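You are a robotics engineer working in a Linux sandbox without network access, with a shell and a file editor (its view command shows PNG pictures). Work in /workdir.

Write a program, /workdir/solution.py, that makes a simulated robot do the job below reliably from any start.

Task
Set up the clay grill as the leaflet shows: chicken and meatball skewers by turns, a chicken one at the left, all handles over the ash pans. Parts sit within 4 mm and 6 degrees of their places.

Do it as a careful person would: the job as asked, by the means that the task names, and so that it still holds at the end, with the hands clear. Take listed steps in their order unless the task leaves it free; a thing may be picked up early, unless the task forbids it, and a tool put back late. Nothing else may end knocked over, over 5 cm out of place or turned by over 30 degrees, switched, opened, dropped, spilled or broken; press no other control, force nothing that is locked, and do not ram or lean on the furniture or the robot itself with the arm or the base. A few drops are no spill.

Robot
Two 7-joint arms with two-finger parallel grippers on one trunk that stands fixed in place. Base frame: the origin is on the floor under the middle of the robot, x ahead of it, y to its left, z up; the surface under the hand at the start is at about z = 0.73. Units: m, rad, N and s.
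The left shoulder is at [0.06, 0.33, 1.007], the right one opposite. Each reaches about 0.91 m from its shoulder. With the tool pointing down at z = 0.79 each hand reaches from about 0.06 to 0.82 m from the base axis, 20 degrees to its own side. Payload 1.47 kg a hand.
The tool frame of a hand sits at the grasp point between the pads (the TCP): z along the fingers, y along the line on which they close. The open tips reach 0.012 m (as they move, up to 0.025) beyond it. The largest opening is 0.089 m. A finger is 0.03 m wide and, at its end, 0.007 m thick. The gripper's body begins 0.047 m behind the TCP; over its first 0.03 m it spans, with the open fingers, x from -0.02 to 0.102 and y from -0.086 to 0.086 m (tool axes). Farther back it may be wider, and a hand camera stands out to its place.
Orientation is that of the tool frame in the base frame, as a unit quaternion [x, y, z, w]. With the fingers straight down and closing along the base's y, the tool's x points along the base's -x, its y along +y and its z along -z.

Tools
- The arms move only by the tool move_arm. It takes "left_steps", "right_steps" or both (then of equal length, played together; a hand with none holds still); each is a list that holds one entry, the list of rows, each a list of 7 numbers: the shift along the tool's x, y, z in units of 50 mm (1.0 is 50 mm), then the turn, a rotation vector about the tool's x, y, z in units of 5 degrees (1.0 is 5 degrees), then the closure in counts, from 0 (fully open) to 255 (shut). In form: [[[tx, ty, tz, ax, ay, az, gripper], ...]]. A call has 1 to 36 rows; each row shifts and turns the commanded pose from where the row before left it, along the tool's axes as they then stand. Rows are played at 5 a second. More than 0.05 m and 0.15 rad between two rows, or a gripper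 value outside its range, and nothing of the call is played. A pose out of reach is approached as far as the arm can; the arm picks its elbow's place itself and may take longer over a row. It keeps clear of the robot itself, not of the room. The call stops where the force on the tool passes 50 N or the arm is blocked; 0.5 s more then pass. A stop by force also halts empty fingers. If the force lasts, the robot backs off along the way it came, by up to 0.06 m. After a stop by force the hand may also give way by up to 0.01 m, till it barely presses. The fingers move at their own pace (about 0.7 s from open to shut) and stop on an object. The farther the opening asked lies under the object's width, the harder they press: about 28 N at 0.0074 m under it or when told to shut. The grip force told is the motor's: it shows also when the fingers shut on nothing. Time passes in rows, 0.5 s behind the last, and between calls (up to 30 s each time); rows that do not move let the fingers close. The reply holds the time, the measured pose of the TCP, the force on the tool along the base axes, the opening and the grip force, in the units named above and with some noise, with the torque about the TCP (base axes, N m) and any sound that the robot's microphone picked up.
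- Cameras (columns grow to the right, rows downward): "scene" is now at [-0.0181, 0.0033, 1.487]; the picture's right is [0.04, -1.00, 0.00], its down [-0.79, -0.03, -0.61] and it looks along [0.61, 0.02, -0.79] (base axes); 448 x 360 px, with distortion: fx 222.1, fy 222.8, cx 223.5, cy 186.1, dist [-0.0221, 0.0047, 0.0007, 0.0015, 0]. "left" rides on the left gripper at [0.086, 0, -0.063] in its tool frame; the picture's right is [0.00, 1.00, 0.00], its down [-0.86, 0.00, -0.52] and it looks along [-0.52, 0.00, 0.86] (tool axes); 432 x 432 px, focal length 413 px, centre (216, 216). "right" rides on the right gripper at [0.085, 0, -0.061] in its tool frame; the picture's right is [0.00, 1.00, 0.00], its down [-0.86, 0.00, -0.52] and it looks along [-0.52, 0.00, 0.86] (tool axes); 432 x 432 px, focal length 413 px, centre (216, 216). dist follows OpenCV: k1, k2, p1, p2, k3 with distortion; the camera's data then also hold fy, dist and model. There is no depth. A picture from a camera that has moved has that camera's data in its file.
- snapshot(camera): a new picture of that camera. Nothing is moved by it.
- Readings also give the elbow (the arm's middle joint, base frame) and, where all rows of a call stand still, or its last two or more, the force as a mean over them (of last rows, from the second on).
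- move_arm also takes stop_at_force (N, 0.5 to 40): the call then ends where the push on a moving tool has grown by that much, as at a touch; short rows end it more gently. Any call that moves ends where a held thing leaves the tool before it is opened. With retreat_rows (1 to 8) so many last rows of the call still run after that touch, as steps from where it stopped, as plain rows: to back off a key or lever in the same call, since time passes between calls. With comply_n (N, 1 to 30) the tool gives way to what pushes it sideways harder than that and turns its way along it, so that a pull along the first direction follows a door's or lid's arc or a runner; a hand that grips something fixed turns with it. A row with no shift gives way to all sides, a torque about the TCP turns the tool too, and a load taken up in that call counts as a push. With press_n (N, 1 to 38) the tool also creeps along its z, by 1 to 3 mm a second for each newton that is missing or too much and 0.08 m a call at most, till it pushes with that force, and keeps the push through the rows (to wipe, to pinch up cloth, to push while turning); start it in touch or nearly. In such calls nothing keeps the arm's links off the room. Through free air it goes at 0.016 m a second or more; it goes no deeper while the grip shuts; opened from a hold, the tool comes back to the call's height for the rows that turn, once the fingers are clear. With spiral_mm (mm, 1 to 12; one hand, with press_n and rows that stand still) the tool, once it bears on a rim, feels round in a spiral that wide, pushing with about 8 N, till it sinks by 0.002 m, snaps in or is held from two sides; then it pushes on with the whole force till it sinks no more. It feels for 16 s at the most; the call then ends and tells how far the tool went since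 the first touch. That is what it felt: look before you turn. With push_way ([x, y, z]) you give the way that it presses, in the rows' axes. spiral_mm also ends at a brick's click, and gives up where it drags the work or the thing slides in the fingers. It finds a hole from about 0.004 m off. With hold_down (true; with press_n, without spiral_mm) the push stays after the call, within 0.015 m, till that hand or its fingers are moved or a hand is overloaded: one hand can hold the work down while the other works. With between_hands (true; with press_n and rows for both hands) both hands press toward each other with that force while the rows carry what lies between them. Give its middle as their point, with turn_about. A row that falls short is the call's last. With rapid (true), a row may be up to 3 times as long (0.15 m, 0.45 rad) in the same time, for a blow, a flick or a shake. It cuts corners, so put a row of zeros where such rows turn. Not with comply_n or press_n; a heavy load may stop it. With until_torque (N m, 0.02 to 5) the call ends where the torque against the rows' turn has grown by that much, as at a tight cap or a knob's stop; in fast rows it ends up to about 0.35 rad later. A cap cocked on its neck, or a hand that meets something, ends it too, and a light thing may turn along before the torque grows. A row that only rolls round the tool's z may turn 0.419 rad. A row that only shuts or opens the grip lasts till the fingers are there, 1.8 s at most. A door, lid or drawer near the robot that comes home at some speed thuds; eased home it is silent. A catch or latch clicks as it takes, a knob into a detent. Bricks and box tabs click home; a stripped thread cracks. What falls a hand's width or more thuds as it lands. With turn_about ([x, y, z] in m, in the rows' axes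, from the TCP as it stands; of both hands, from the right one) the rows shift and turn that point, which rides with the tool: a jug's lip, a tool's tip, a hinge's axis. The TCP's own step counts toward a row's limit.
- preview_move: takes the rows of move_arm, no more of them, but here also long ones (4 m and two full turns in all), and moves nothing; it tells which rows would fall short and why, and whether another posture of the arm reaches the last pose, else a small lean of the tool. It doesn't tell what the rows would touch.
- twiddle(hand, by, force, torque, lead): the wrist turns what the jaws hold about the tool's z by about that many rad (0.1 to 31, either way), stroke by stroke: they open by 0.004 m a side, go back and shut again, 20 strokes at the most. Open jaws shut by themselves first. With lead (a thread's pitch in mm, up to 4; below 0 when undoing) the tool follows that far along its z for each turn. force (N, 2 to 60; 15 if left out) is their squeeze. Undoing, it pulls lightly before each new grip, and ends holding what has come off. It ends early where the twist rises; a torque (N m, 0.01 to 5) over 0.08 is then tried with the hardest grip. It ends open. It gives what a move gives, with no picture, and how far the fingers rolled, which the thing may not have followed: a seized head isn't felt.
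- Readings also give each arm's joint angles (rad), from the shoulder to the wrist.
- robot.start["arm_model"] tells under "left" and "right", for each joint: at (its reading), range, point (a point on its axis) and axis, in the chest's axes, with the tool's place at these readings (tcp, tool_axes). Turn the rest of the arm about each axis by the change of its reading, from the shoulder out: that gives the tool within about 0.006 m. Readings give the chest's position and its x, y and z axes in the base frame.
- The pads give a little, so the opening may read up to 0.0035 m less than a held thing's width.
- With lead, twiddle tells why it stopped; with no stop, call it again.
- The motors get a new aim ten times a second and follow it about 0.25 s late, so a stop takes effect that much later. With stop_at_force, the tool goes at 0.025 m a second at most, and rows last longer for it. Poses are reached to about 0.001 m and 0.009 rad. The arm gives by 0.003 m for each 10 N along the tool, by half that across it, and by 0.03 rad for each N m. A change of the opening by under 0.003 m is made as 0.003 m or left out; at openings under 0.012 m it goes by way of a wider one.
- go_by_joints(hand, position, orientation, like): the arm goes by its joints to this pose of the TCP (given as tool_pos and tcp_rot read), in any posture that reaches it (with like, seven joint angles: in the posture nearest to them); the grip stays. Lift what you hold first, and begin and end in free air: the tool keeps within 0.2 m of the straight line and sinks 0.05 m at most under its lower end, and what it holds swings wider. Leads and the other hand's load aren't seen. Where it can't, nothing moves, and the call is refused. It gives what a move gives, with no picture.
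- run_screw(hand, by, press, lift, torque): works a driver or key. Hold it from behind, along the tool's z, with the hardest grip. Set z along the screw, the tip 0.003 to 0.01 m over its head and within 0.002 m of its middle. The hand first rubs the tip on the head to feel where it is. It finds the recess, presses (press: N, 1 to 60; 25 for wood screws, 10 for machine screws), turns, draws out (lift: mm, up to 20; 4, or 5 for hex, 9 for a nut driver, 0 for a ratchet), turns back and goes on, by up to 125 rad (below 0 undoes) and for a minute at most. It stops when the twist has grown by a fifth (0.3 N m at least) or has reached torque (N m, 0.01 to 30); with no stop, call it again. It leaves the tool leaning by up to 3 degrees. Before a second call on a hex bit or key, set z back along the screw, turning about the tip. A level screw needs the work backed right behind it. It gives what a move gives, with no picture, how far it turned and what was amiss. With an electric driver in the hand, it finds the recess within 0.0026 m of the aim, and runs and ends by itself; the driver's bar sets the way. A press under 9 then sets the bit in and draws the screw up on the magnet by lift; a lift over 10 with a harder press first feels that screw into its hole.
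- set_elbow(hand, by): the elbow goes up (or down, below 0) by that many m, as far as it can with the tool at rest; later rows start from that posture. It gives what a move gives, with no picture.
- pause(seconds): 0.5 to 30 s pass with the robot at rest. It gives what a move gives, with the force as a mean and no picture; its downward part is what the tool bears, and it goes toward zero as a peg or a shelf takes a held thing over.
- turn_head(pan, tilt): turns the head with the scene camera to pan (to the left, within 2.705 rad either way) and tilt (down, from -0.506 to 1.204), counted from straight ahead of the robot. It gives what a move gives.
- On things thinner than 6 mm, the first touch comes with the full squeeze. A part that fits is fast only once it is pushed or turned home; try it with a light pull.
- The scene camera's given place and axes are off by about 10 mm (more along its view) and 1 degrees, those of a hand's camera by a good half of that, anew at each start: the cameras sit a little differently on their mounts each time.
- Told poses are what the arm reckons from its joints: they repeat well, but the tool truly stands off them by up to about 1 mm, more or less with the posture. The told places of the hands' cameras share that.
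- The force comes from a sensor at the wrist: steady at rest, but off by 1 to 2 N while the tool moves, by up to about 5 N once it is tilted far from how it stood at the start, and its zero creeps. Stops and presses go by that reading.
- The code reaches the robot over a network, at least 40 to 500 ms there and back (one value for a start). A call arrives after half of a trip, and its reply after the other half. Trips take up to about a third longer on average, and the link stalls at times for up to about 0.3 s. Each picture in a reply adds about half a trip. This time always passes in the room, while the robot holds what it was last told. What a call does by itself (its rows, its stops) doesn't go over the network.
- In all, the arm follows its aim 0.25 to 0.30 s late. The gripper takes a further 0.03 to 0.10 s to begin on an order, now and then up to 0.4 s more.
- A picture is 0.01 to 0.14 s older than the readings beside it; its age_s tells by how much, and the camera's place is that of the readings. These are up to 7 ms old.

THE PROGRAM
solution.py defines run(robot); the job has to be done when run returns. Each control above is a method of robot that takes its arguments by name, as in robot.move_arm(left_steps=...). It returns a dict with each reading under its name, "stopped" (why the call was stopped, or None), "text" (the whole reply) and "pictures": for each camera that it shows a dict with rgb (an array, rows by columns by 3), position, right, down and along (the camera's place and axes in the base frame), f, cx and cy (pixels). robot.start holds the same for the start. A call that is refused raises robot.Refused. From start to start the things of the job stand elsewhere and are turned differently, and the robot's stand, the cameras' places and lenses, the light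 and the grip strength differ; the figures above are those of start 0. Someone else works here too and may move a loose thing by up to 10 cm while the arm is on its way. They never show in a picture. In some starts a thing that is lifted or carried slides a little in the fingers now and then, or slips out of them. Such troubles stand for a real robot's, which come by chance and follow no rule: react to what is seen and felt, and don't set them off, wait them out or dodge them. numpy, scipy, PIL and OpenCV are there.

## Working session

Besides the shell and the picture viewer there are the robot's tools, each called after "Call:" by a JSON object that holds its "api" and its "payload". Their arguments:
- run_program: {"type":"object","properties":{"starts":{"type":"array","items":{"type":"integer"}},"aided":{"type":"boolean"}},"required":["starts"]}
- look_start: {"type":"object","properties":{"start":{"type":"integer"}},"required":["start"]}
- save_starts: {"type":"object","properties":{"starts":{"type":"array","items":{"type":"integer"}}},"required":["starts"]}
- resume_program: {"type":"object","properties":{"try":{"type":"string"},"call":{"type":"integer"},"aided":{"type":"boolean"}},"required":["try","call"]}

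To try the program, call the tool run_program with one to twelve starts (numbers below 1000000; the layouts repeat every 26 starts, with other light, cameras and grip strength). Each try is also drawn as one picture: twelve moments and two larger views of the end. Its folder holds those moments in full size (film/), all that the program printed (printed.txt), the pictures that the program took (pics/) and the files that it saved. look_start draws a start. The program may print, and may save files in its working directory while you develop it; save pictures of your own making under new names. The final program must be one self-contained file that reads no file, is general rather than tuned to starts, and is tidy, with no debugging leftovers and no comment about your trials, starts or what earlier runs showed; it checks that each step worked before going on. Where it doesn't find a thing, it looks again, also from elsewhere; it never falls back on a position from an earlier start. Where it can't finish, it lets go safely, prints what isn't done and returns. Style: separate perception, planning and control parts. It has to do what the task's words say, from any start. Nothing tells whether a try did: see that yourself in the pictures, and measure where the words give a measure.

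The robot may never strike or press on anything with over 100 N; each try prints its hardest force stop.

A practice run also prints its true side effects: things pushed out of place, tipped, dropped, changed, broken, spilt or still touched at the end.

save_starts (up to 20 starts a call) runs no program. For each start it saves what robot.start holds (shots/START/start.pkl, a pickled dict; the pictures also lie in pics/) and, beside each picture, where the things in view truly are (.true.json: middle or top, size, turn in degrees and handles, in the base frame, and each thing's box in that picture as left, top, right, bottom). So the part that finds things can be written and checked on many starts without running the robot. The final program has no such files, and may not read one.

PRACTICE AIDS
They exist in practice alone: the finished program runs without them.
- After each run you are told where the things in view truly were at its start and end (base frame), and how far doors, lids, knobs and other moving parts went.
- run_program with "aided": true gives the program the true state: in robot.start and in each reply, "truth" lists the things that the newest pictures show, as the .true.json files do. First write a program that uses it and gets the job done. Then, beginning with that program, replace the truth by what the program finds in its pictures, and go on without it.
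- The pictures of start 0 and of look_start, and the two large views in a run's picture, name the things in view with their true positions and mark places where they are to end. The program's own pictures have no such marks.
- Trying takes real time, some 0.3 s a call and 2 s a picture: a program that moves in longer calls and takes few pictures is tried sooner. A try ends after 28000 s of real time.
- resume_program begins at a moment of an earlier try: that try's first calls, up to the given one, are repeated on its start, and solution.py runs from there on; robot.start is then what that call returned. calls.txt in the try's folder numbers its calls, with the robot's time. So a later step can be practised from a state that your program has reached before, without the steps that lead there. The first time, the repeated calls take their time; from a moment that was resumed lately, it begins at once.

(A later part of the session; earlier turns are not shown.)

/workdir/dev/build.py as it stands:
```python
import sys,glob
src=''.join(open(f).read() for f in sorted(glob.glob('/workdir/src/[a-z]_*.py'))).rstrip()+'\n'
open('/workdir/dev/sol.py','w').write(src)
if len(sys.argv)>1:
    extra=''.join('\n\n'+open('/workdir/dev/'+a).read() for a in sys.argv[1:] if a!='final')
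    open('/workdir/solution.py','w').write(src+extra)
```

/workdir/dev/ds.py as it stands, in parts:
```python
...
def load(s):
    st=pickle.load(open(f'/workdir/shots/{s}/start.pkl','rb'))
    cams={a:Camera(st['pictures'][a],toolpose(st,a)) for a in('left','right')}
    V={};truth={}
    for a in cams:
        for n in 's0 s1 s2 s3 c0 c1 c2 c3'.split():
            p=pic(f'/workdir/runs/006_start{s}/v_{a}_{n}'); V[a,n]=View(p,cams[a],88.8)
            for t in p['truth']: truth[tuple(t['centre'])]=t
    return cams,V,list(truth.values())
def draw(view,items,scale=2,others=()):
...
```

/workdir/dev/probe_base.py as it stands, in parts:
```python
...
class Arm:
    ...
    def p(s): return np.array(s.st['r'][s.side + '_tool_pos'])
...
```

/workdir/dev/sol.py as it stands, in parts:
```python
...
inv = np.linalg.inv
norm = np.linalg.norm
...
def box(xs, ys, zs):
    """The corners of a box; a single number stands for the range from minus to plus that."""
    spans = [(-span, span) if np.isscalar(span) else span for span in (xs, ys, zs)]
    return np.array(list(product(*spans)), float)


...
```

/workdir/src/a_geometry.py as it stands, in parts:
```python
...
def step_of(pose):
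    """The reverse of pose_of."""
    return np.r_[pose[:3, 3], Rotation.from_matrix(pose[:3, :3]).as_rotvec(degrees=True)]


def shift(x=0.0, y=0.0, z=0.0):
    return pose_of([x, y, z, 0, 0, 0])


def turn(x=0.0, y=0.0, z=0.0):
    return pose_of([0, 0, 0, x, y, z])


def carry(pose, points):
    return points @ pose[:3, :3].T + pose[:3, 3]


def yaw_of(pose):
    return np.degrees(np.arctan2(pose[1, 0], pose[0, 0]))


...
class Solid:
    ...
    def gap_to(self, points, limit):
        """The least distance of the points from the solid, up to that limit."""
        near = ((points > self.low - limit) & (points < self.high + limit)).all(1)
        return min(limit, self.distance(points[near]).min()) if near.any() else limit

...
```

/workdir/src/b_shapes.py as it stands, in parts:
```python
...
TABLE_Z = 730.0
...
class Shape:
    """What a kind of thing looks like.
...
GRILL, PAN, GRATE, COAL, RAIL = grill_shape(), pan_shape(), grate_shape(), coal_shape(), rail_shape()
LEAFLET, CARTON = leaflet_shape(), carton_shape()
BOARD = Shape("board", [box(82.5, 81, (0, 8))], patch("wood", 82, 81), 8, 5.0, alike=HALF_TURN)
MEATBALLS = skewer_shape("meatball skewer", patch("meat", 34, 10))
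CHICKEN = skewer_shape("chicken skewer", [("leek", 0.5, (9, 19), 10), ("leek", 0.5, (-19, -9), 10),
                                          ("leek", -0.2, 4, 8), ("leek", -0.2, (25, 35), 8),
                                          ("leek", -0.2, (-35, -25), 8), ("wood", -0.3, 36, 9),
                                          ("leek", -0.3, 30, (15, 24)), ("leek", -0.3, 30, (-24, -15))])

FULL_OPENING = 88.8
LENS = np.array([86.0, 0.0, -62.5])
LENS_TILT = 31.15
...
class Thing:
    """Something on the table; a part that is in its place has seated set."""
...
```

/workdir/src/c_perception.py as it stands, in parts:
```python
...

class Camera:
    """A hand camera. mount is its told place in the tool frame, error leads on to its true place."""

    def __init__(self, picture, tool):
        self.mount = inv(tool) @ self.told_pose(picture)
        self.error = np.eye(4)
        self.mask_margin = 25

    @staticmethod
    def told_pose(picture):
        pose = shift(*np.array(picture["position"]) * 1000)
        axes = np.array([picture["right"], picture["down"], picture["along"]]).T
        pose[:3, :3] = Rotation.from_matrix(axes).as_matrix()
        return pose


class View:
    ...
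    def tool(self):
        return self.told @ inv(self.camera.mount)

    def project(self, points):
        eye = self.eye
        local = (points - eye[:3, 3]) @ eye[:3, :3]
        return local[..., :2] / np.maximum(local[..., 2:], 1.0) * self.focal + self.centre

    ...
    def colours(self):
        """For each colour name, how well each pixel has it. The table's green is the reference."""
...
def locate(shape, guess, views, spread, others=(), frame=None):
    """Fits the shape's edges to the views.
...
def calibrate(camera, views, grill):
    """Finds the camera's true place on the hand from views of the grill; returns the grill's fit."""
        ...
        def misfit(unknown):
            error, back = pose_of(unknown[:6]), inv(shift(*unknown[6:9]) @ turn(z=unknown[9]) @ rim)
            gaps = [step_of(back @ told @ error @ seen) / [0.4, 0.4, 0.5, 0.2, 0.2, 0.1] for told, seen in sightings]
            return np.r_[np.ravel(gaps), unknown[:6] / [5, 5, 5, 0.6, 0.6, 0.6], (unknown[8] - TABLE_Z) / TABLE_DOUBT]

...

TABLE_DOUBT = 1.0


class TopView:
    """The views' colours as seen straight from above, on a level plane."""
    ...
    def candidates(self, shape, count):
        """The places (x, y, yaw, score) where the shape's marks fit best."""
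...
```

```bash
cd /workdir/src && python3 - <<'E'
s=open('c_perception.py').read()
old=s[s.index('class Camera:'):s.index('    def project(self, points):')]
new='''def picture_pose(picture):
    pose = shift(*np.array(picture["position"]) * 1000)
    axes = np.array([picture["right"], picture["down"], picture["along"]]).T
    pose[:3, :3] = Rotation.from_matrix(axes).as_matrix()
    return pose


class Camera:
    """A hand camera. mount is its told place in the tool frame, error leads on to its true place."""

    def __init__(self, picture, tool):
        self.mount = inv(tool) @ picture_pose(picture)
        self.error = np.eye(4)
        self.mask_margin = 25


class View:
    """One picture of a hand camera, taken with the tool at rest at that position."""

    def __init__(self, picture, camera, position, opening):
        self.camera, self.opening = camera, opening
        self.tool = picture_pose(picture) @ inv(camera.mount)
        self.tool[:3, 3] = position
        self.told = self.tool @ camera.mount
        self.focal = picture["f"]
        self.centre = np.array([picture["cx"], picture["cy"]]) - 0.5
        self.image = cv2.GaussianBlur(np.asarray(picture["rgb"], np.float32), (0, 0), 0.7)
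        self.size = np.array(self.image.shape[1::-1])
        self._masks = {}

    @property
    def eye(self):
        return self.told @ self.camera.error

'''
s=s.replace(old,new)
s=s.replace("(unknown[8] - TABLE_Z) / TABLE_DOUBT]","unknown[8] - TABLE_Z]").replace("TABLE_DOUBT = 1.0\n\n\n","")
s+='''def overlap(one, other):
    """Whether two things would take up the same room."""
    points = carry(inv(other.pose) @ one.pose, one.shape.solid.frame_points)
    same_kind = one.shape is other.shape and norm(one.middle - other.middle) < 20
    return same_kind or other.shape.solid.gap_to(points, 0) < -2.5


def find(shape, views, count, known, level=TABLE_Z):
    """Up to count things of that shape which lie at that level and are not among the known ones."""
    tall = [thing for thing in known if thing.shape.solid.high[2] > 100]
    top = TopView(views, level + shape.height, tall)
    fits = []
    for x, y, yaw, score in top.candidates(shape, count + 3 + sum(t.shape is shape for t in known)):
        if score > 0.25:
            near = sorted(views, key=lambda view: norm(view.eye[:2, 3] - [x, y]))[:4]
            wide = max(1, shape.radius / 70)
            for flip in HALF_TURN if shape in SKEWERS else HALF_TURN[:1]:
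                guess = shift(x, y, level) @ turn(z=yaw) @ flip
                fit = locate(shape, guess, near, (4 * wide, 4 * wide, 0, 0, 0, 6 / wide), tall, frame=guess)
                fits.append((fit.match + score, fit))
                DEBUG(shape, x, y, yaw, score, fit)
    found = []
    for merit, fit in sorted(fits, key=lambda pair: -pair[0]):
        thing = Thing(shape, fit.pose)
        if len(found) < count and fit.match > 0.3 and not any(overlap(thing, t) for t in known + found):
            found.append(thing)
    return found


def DEBUG(*a):
    pass


'''
open('c_perception.py','w').write(s)
s=open('b_shapes.py').read()
s=s.replace("\nFULL_OPENING","SKEWERS = (CHICKEN, MEATBALLS)\n\nFULL_OPENING")
open('b_shapes.py','w').write(s)
s=open('../dev/ds.py').read()
s=s.replace("View(p,cams[a],88.8)","View(p,cams[a],np.array(p['tool'][0])*1e3,88.8)")
s+='''
OFF={'ash pan':50.5,'chicken skewer':-14,'meatball skewer':-14}
def terr(thing,truth):
    c=carry(thing.pose,np.array([OFF.get(thing.shape.name,0),0,0]))
    ts=[t for t in truth if t['name'].endswith(thing.shape.name)]
    if not ts: return None
    t=min(ts,key=lambda t:norm(np.array(t['centre'][:2])*1e3-c[:2]))
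    per=360/len(thing.shape.alike)
    return np.r_[c[:2]-np.array(t['centre'][:2])*1e3,(yaw_of(thing.pose)-t['yaw']-90+per/2)%per-per/2]
'''
open('../dev/ds.py','w').write(s)
E
cd ../dev && python3 build.py && cat > t4.py <<'E'
from ds import *
import sys
for s in map(int,sys.argv[1:]):
    cams,V,truth=load(s); t0=time.time()
    S=[v for (a,n),v in V.items() if n[0]=='s']
    g=find(GRILL,S,1,[])[0]
    if abs(yaw_of(g.pose))>90: g.pose=g.pose@turn(z=180)
    for a in cams: r=calibrate(cams[a],[V[a,f'c{i}'] for i in range(4)],g.pose)
    g.pose=r.pose; known=[g]; print('START',s,terr(g,truth))
    for sh,n,lv in ((LEAFLET,1,730),(CARTON,1,730),(BOARD,2,730),(PAN,2,730),(GRATE,2,730),(COAL,6,730),(RAIL,2,730),(CHICKEN,3,738),(MEATBALLS,3,738)):
        L=[]
        sol.DEBUG=lambda sh,x,y,yaw,sc,f:L.append(f'{sc:.2f}/{f.match:.2f}')
        F=find(sh,S,n,known,lv); known+=F
        E=[terr(t,truth) for t in F]
        print(f'  {sh.name[:8]:8s} {len(F)}/{n}',np.abs(E).max(0) if E and E[0] is not None else [step_of(t.pose)[[0,1,5]].round() for t in F],' '.join(L))
    print('  t',time.time()-t0)
    ims=[draw(v,[(t.shape,t.pose) for t in known],1) for v in S]
    cv2.imwrite(f'../tmp/s{s}.png',np.vstack([np.hstack(ims[:4]),np.hstack(ims[4:])]))
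    pickle.dump([(t.shape.name,t.pose) for t in known],open(f'world{s}.pkl','wb'))
E
export OMP_NUM_THREADS=1; python3 t4.py 0 1 3 > ../tmp/o1 & python3 t4.py 5 6 8 10 > ../tmp/o2; wait; cat ../tmp/o1 ../tmp/o2
```

```text
START 0 [ 0.69 -0.39 -0.08]
  leaflet  1/1 [array([1028.,  129.,  178.])] 0.93/0.76 0.77/0.76 0.73/0.94 0.67/0.94
  carton   1/1 [array([ 931., -380.,   -7.])] 0.97/0.55 0.97/0.76 0.87/0.74 0.85/0.77
  board    2/2 [array([ 609., -206.,    6.]), array([616., 323.,  -0.])] 0.39/0.61 0.33/0.36 0.33/0.39 0.28/0.41 0.27/0.58
  ash pan  2/2 [1.48 0.14 0.53] 1.16/0.89 1.14/0.74 0.73/0.59 0.72/0.50 0.65/0.57
  fire gra 2/2 [0.04 0.88 0.46] 0.92/0.89 0.90/0.89 0.54/0.46 0.49/0.31 0.49/0.69
  charcoal 6/6 [1.12 1.16 0.48] 0.87/0.86 0.85/0.96 0.79/0.81 0.76/0.96 0.72/0.89 0.67/0.84 0.48/0.57 0.47/0.57 0.46/0.45
  skewer r 2/2 [0.12 0.72 0.37] 0.94/0.82 0.93/0.95 0.75/0.95 0.73/0.78 0.72/0.82
  chicken  3/3 [0.58 0.57 0.14] 0.77/0.91 0.77/0.67 0.66/0.84 0.66/0.53 0.49/0.47 0.49/0.99 0.40/0.56 0.40/0.40 0.38/0.46 0.38/0.63 0.32/0.58 0.32/0.50
  meatball 3/3 [0.47 0.6  0.45] 0.82/0.74 0.82/0.47 0.80/0.84 0.80/0.43 0.79/0.77 0.79/0.50 0.46/0.60 0.46/0.46 0.42/0.58 0.42/0.44 0.40/0.47 0.40/0.67
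  t 13.724277973175049
START 1 [ 0.13 -0.54  0.44]
  leaflet  1/1 [array([1012.,   98., -176.])] 0.82/0.36 0.81/0.38 0.79/0.39 0.75/0.29
  carton   1/1 [array([ 931., -380.,   -7.])] 0.99/0.76 0.96/0.66 0.87/0.75 0.84/0.54
  board    2/2 [array([620., 325.,   3.]), array([ 626., -223.,    4.])] 0.44/0.50 0.37/0.59 0.36/0.31 0.35/0.39 0.33/0.36
  ash pan  2/2 [1.75 1.2  0.51] 1.14/0.95 1.13/0.92 0.73/0.70 0.72/0.81 0.61/0.83
  fire gra 2/2 [0.7  0.26 0.26] 0.91/0.90 0.81/0.91 0.52/0.41 0.49/0.33 0.48/0.23
  charcoal 6/6 [1.34 1.35 0.69] 0.87/0.97 0.86/0.85 0.83/0.89 0.83/0.97 0.76/0.87 0.75/0.86 0.46/0.51 0.45/0.46 0.45/0.49
  skewer r 2/2 [0.52 0.65 0.29] 0.92/0.86 0.91/0.93 0.72/0.66 0.70/0.93 0.70/0.79
  chicken  3/3 [0.51 0.29 0.34] 0.74/0.41 0.74/0.68 0.57/0.75 0.57/0.46 0.47/0.54 0.47/0.98 0.40/0.73 0.40/0.33 0.40/0.39 0.40/0.48 0.36/0.28 0.36/0.37
  meatball 3/3 [ 3.16 54.24  0.15] 0.81/0.84 0.81/0.60 0.79/0.82 0.79/0.53 0.68/0.63 0.68/0.48 0.42/0.53 0.42/0.42 0.40/0.55 0.40/0.51 0.39/0.50 0.39/0.34
  t 12.541404247283936
START 3 [-0.52  1.61  0.06]
  leaflet  1/1 [array([1008.,  116., -176.])] 0.88/0.49 0.81/0.32 0.78/0.27 0.76/0.49
  carton   1/1 [array([ 931., -377.,   -5.])] 0.99/0.86 0.97/0.56 0.89/0.71 0.85/0.73
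  board    2/2 [array([608., 324.,  -3.]), array([ 606., -217.,   -3.])] 0.46/0.39 0.37/0.34 0.36/0.29 0.32/0.63 0.32/0.42
  ash pan  2/2 [2.28 1.86 0.44] 1.15/0.89 1.14/0.85 0.74/0.62 0.70/0.71 0.62/0.41
  fire gra 2/2 [2.23 2.95 0.37] 0.93/0.89 0.91/0.61 0.52/0.53 0.51/0.59 0.51/0.29
  charcoal 6/6 [1.93 3.04 0.54] 0.87/0.89 0.86/0.92 0.84/0.58 0.83/0.82 0.82/0.97 0.69/0.89 0.46/0.49 0.46/0.55 0.46/0.29
  skewer r 2/2 [0.92 0.8  0.29] 0.95/0.72 0.92/0.78 0.73/0.52 0.72/0.72 0.70/0.78
  chicken  3/3 [0.38 2.18 0.8 ] 0.71/0.65 0.71/0.97 0.60/0.89 0.60/0.53 0.49/0.57 0.49/0.98 0.39/0.48 0.39/0.69 0.38/0.53 0.38/0.39 0.31/0.06 0.31/0.00
  meatball 3/3 [0.48 1.96 0.74] 0.77/0.67 0.77/0.44 0.72/0.56 0.72/0.83 0.67/0.72 0.67/0.43 0.41/0.43 0.41/0.53 0.39/0.20 0.39/0.30 0.38/0.21 0.38/0.32
  t 12.509668111801147
START 5 [-0.84  0.26  0.2 ]
  leaflet  1/1 [array([1046.,    6.,  177.])] 0.78/0.31 0.77/0.28 0.75/0.35 0.70/0.27
  carton   1/1 [array([ 930., -379.,   -5.])] 0.97/0.59 0.91/0.77 0.88/0.79 0.85/0.58
  board    2/2 [array([ 613., -207.,    2.]), array([ 614., -171.,    0.])] 0.45/0.47 0.40/0.44 0.39/0.35 0.37/0.42 0.31/0.38
  ash pan  2/2 [0.82 0.1  0.5 ] 1.13/0.98 1.12/0.89 0.72/0.73 0.71/0.84 0.65/0.71
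  fire gra 2/2 [0.96 0.35 0.59] 0.91/0.91 0.85/0.90 0.57/0.25 0.53/0.63 0.50/0.63
  charcoal 6/6 [1.24 2.23 0.5 ] 0.84/0.93 0.83/0.69 0.80/0.73 0.80/0.82 0.76/0.83 0.61/0.97 0.48/0.55 0.47/0.56 0.46/0.67
  skewer r 2/2 [1.46 0.66 0.51] 0.86/0.80 0.82/0.86 0.69/0.80 0.67/0.54 0.66/0.80
  chicken  3/3 [1.77 1.22 0.44] 0.76/0.77 0.76/0.57 0.61/0.74 0.61/0.46 0.46/0.99 0.46/0.51 0.43/0.63 0.43/0.55 0.36/0.56 0.36/0.44 0.35/0.67 0.35/0.42
  meatball 3/3 [2.12 0.88 0.65] 0.83/0.76 0.83/0.52 0.79/0.78 0.79/0.49 0.76/0.65 0.76/0.48 0.46/0.65 0.46/0.36 0.44/0.72 0.44/0.46 0.40/0.76 0.40/0.52
  t 14.3691246509552
START 6 [0.11 0.39 0.03]
  leaflet  1/1 [array([820., 169.,  -2.])] 0.92/0.53 0.74/0.53 0.70/0.87 0.69/0.86
  carton   1/1 [array([ 931., -379.,   -7.])] 0.99/0.68 0.97/0.58 0.88/0.73 0.85/0.70
  board    2/2 [array([622., 320.,   4.]), array([ 625., -220.,   -5.])] 0.36/0.50 0.32/0.59 0.30/0.33 0.29/0.39 0.26/0.30
  ash pan  2/2 [1.75 0.61 0.17] 1.15/0.85 1.14/0.94 0.74/0.63 0.71/0.73 0.62/0.47
  fire gra 2/2 [1.73 0.61 0.38] 0.94/0.89 0.85/0.87 0.53/0.47 0.52/0.47 0.51/0.19
  charcoal 6/6 [0.85 1.19 0.49] 0.85/0.92 0.84/0.84 0.83/0.88 0.81/0.96 0.70/0.98 0.68/0.95 0.45/0.36 0.45/0.47 0.45/0.58
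  skewer r 2/2 [0.53 0.49 0.48] 0.94/0.93 0.88/0.82 0.73/0.80 0.71/0.93 0.68/0.81
  chicken  3/3 [ 2.25 53.02  0.22] 0.76/0.60 0.76/0.74 0.66/0.73 0.66/0.53 0.49/0.99 0.49/0.64 0.39/0.48 0.39/0.46 0.39/0.60 0.39/0.49 0.31/0.50 0.31/0.41
  meatball 3/3 [ 10.86 107.42   0.49] 0.80/0.49 0.80/0.75 0.75/0.61 0.75/0.85 0.69/0.67 0.69/0.44 0.47/0.67 0.47/0.51 0.45/0.58 0.45/0.48 0.37/0.51 0.37/0.68
  t 12.895042419433594
START 8 [0.16 0.59 0.09]
  leaflet  1/1 [array([1036.,  -51., -179.])] 0.94/0.68 0.79/0.69 0.72/0.68 0.69/0.68
  carton   1/1 [array([1029., -603.,  175.])] 0.97/0.79 0.96/0.68 0.86/0.63 0.85/0.63
  board    2/2 [array([ 630., -209.,    0.]), array([598., 331.,  -2.])] 0.36/0.51 0.33/0.31 0.30/0.60 0.26/0.44 0.25/0.36
  ash pan  2/2 [2.13 0.71 0.39] 1.16/0.85 1.14/0.85 0.72/0.61 0.71/0.64 0.61/0.63
  fire gra 2/2 [2.2  1.47 0.59] 0.94/0.87 0.86/0.91 0.53/0.55 0.51/0.44 0.49/0.23
  charcoal 6/6 [2.05 0.27 0.51] 0.86/0.81 0.84/0.92 0.82/0.97 0.81/0.86 0.76/0.95 0.74/0.86 0.47/0.54 0.46/0.44 0.45/0.73
  skewer r 2/2 [1.55 0.31 0.51] 0.91/0.82 0.83/0.87 0.72/0.60 0.69/0.82 0.65/0.69
  chicken  3/3 [2.51 0.35 0.99] 0.75/0.47 0.75/0.73 0.63/0.34 0.63/0.70 0.45/0.51 0.45/0.95 0.40/0.59 0.40/0.53 0.38/0.50 0.38/0.56 0.29/0.46 0.29/0.40
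  meatball 3/3 [1.01 0.6  0.19] 0.79/0.93 0.79/0.62 0.76/0.79 0.76/0.59 0.67/0.83 0.67/0.49 0.43/0.32 0.43/0.48 0.41/0.71 0.41/0.56 0.39/0.30 0.39/0.43
  t 12.744313716888428
START 10 [-0.96 -0.32 -0.14]
  leaflet  1/1 [array([836., 168.,   2.])] 0.96/0.45 0.81/0.34 0.72/0.54 0.69/0.87
  carton   1/1 [array([ 930., -380.,   -7.])] 0.98/0.71 0.96/0.64 0.86/0.71 0.86/0.56
  board    2/2 [array([ 634., -232.,   -1.]), array([617., 330.,   4.])] 0.42/0.64 0.40/0.54 0.36/0.38 0.36/0.34 0.32/0.35
  ash pan  2/2 [1.28 0.64 0.27] 1.17/0.63 1.14/0.85 0.73/0.50 0.73/0.58 0.63/0.78
  fire gra 2/2 [0.94 0.96 0.22] 0.89/0.95 0.81/0.93 0.53/0.23 0.51/0.24 0.47/0.76
  charcoal 6/6 [0.79 1.08 0.51] 0.84/0.95 0.83/0.89 0.82/0.90 0.80/0.95 0.72/0.81 0.60/0.91 0.53/0.40 0.48/0.49 0.47/0.41
  skewer r 2/2 [0.81 1.17 0.37] 0.94/0.89 0.91/0.72 0.73/0.77 0.73/0.68 0.71/0.72
  chicken  3/3 [0.78 0.57 0.88] 0.82/0.41 0.82/0.75 0.57/0.40 0.57/0.66 0.41/0.33 0.41/0.75 0.37/0.35 0.37/0.41 0.37/0.45 0.37/0.32 0.36/0.50 0.36/0.41
  meatball 3/3 [ 1.65 53.71  0.54] 0.78/0.81 0.78/0.68 0.77/0.73 0.77/0.54 0.66/0.50 0.66/0.68 0.41/0.34 0.41/0.39 0.38/0.57 0.38/0.48 0.34/0.33 0.34/0.23
  t 12.6569242477417
```

```bash
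cd /workdir/dev && cat > t5.py <<'E'
from ds import *
import itertools
data=[]
for s in (0,1,3,5,6,8,10):
    cams,V,truth=load(s)
    W=pickle.load(open(f'world{s}.pkl','rb')); G=W[0][1]
    for a in cams: r=calibrate(cams[a],[V[a,f'c{i}'] for i in range(4)],G)
    S=[v for (a,n),v in V.items() if n[0]=='s']
    c=[c for c in TopView(S,740).candidates(LEAFLET,8) if abs(c[2])<45][0]
    data.append((s,S,shift(c[0],c[1],730)@turn(z=c[2]),W))
    if s in(0,5,10):
        tv=TopView(S,738,[Thing(GRILL,G)])
        cv2.imwrite(f'../tmp/m{s}.png',(np.hstack([np.dstack([tv.colours[k] for k in ks]).transpose(1,0,2)[::-1,::-1] for ks in(('steel','leek','meat'),('black','wood','card'))])*255).astype(np.uint8))
for d,w in itertools.product((110,125,135,145,155,170),(210,)):
    h=np.sqrt(297**2-d*d)
    wedge=np.array([(x,y,z) for y in(-w,w) for x,z in((0,0),(185,0),(d,h))],float)
    sh=Shape('l',[wedge],[],0,6.)
    F=[locate(sh,P,S,(8,10,0,0,0,2),frame=P) for s,S,P,W in data]
    print(d,w,[round(f.match,2) for f in F])
for a,b in itertools.product((80,82.5,85),(79,81,83)):
    sh=Shape('b',[box(a,b,(0,8))],[],0,5.)
    print(a,b,np.mean([locate(sh,P,S,(3,3,0,0,0,1),[Thing(GRILL,W[0][1])]).match for s,S,_,W in data for n,P in W if n=='board']).round(2),end='; ')
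for s,S,_,W in data:
    B=[P for n,P in W if n=='board']
    print(s,[step_of(inv(min(B,key=lambda b:norm(b[:3,3]-P[:3,3])))@P)[[0,1,5]].round() for n,P in W if n.endswith('skewer')])
cv2.imwrite('../tmp/a.png',np.vstack([cv2.imread(f'../tmp/m{s}.png') for s in(0,5,10)]))
E
OMP_NUM_THREADS=1 python3 t5.py
```

```text
110 210 [np.float64(0.81), np.float64(0.48), np.float64(0.43), np.float64(0.68), np.float64(0.75), np.float64(0.73), np.float64(0.76)]
125 210 [np.float64(0.73), np.float64(0.56), np.float64(0.5), np.float64(0.7), np.float64(0.77), np.float64(0.74), np.float64(0.77)]
135 210 [np.float64(0.85), np.float64(0.54), np.float64(0.48), np.float64(0.77), np.float64(0.84), np.float64(0.79), np.float64(0.83)]
145 210 [np.float64(0.93), np.float64(0.58), np.float64(0.45), np.float64(0.77), np.float64(0.94), np.float64(0.79), np.float64(0.95)]
155 210 [np.float64(0.92), np.float64(0.56), np.float64(0.45), np.float64(0.73), np.float64(0.85), np.float64(0.68), np.float64(0.87)]
170 210 [np.float64(0.86), np.float64(0.56), np.float64(0.46), np.float64(0.76), np.float64(0.72), np.float64(0.67), np.float64(0.72)]
80 79 0.44; 80 81 0.53; 80 83 0.5; 82.5 79 0.45; 82.5 81 0.54; 82.5 83 0.51; 85 79 0.63; 85 81 0.72; 85 83 0.7; 0 [array([ 12., -55.,   1.]), array([11., -1.,  1.]), array([11., 53.,  0.]), array([15., 54., -0.]), array([15.,  0., -0.]), array([ 15., -53.,  -0.])]
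1 [array([12., 54., -0.]), array([ 11., -53.,   0.]), array([12.,  0.,  0.]), array([12., 54.,  0.]), array([ 11., -54.,  -0.]), array([12.,  0., -0.])]
3 [array([ 11., -54.,  -0.]), array([11., -0.,  0.]), array([11., 53., -0.]), array([12., 56.,  1.]), array([ 13., -52.,   1.]), array([12.,  2.,  1.])]
5 [array([ 23., 438.,   2.]), array([ 20., 545.,   2.]), array([ 22., 492.,   2.]), array([ 15., -53.,   0.]), array([10., 20.,  2.]), array([14.,  1.,  0.])]
6 [array([ 11., -54.,  -0.]), array([12., 53., -0.]), array([12., -1., -0.]), array([10., 54., -0.]), array([ 10., -54.,  -0.]), array([10.,  0., -0.])]
8 [array([ 15., -54.,  -0.]), array([15., 53., -0.]), array([15., -1., -1.]), array([10., 54.,  0.]), array([ 11., -54.,   0.]), array([11., -0.,  0.])]
10 [array([ 10., -54.,   0.]), array([11., -1., -0.]), array([11., 54.,  1.]), array([10., 54.,  0.]), array([ 10., -53.,  -0.]), array([10.,  0., -0.])]
```

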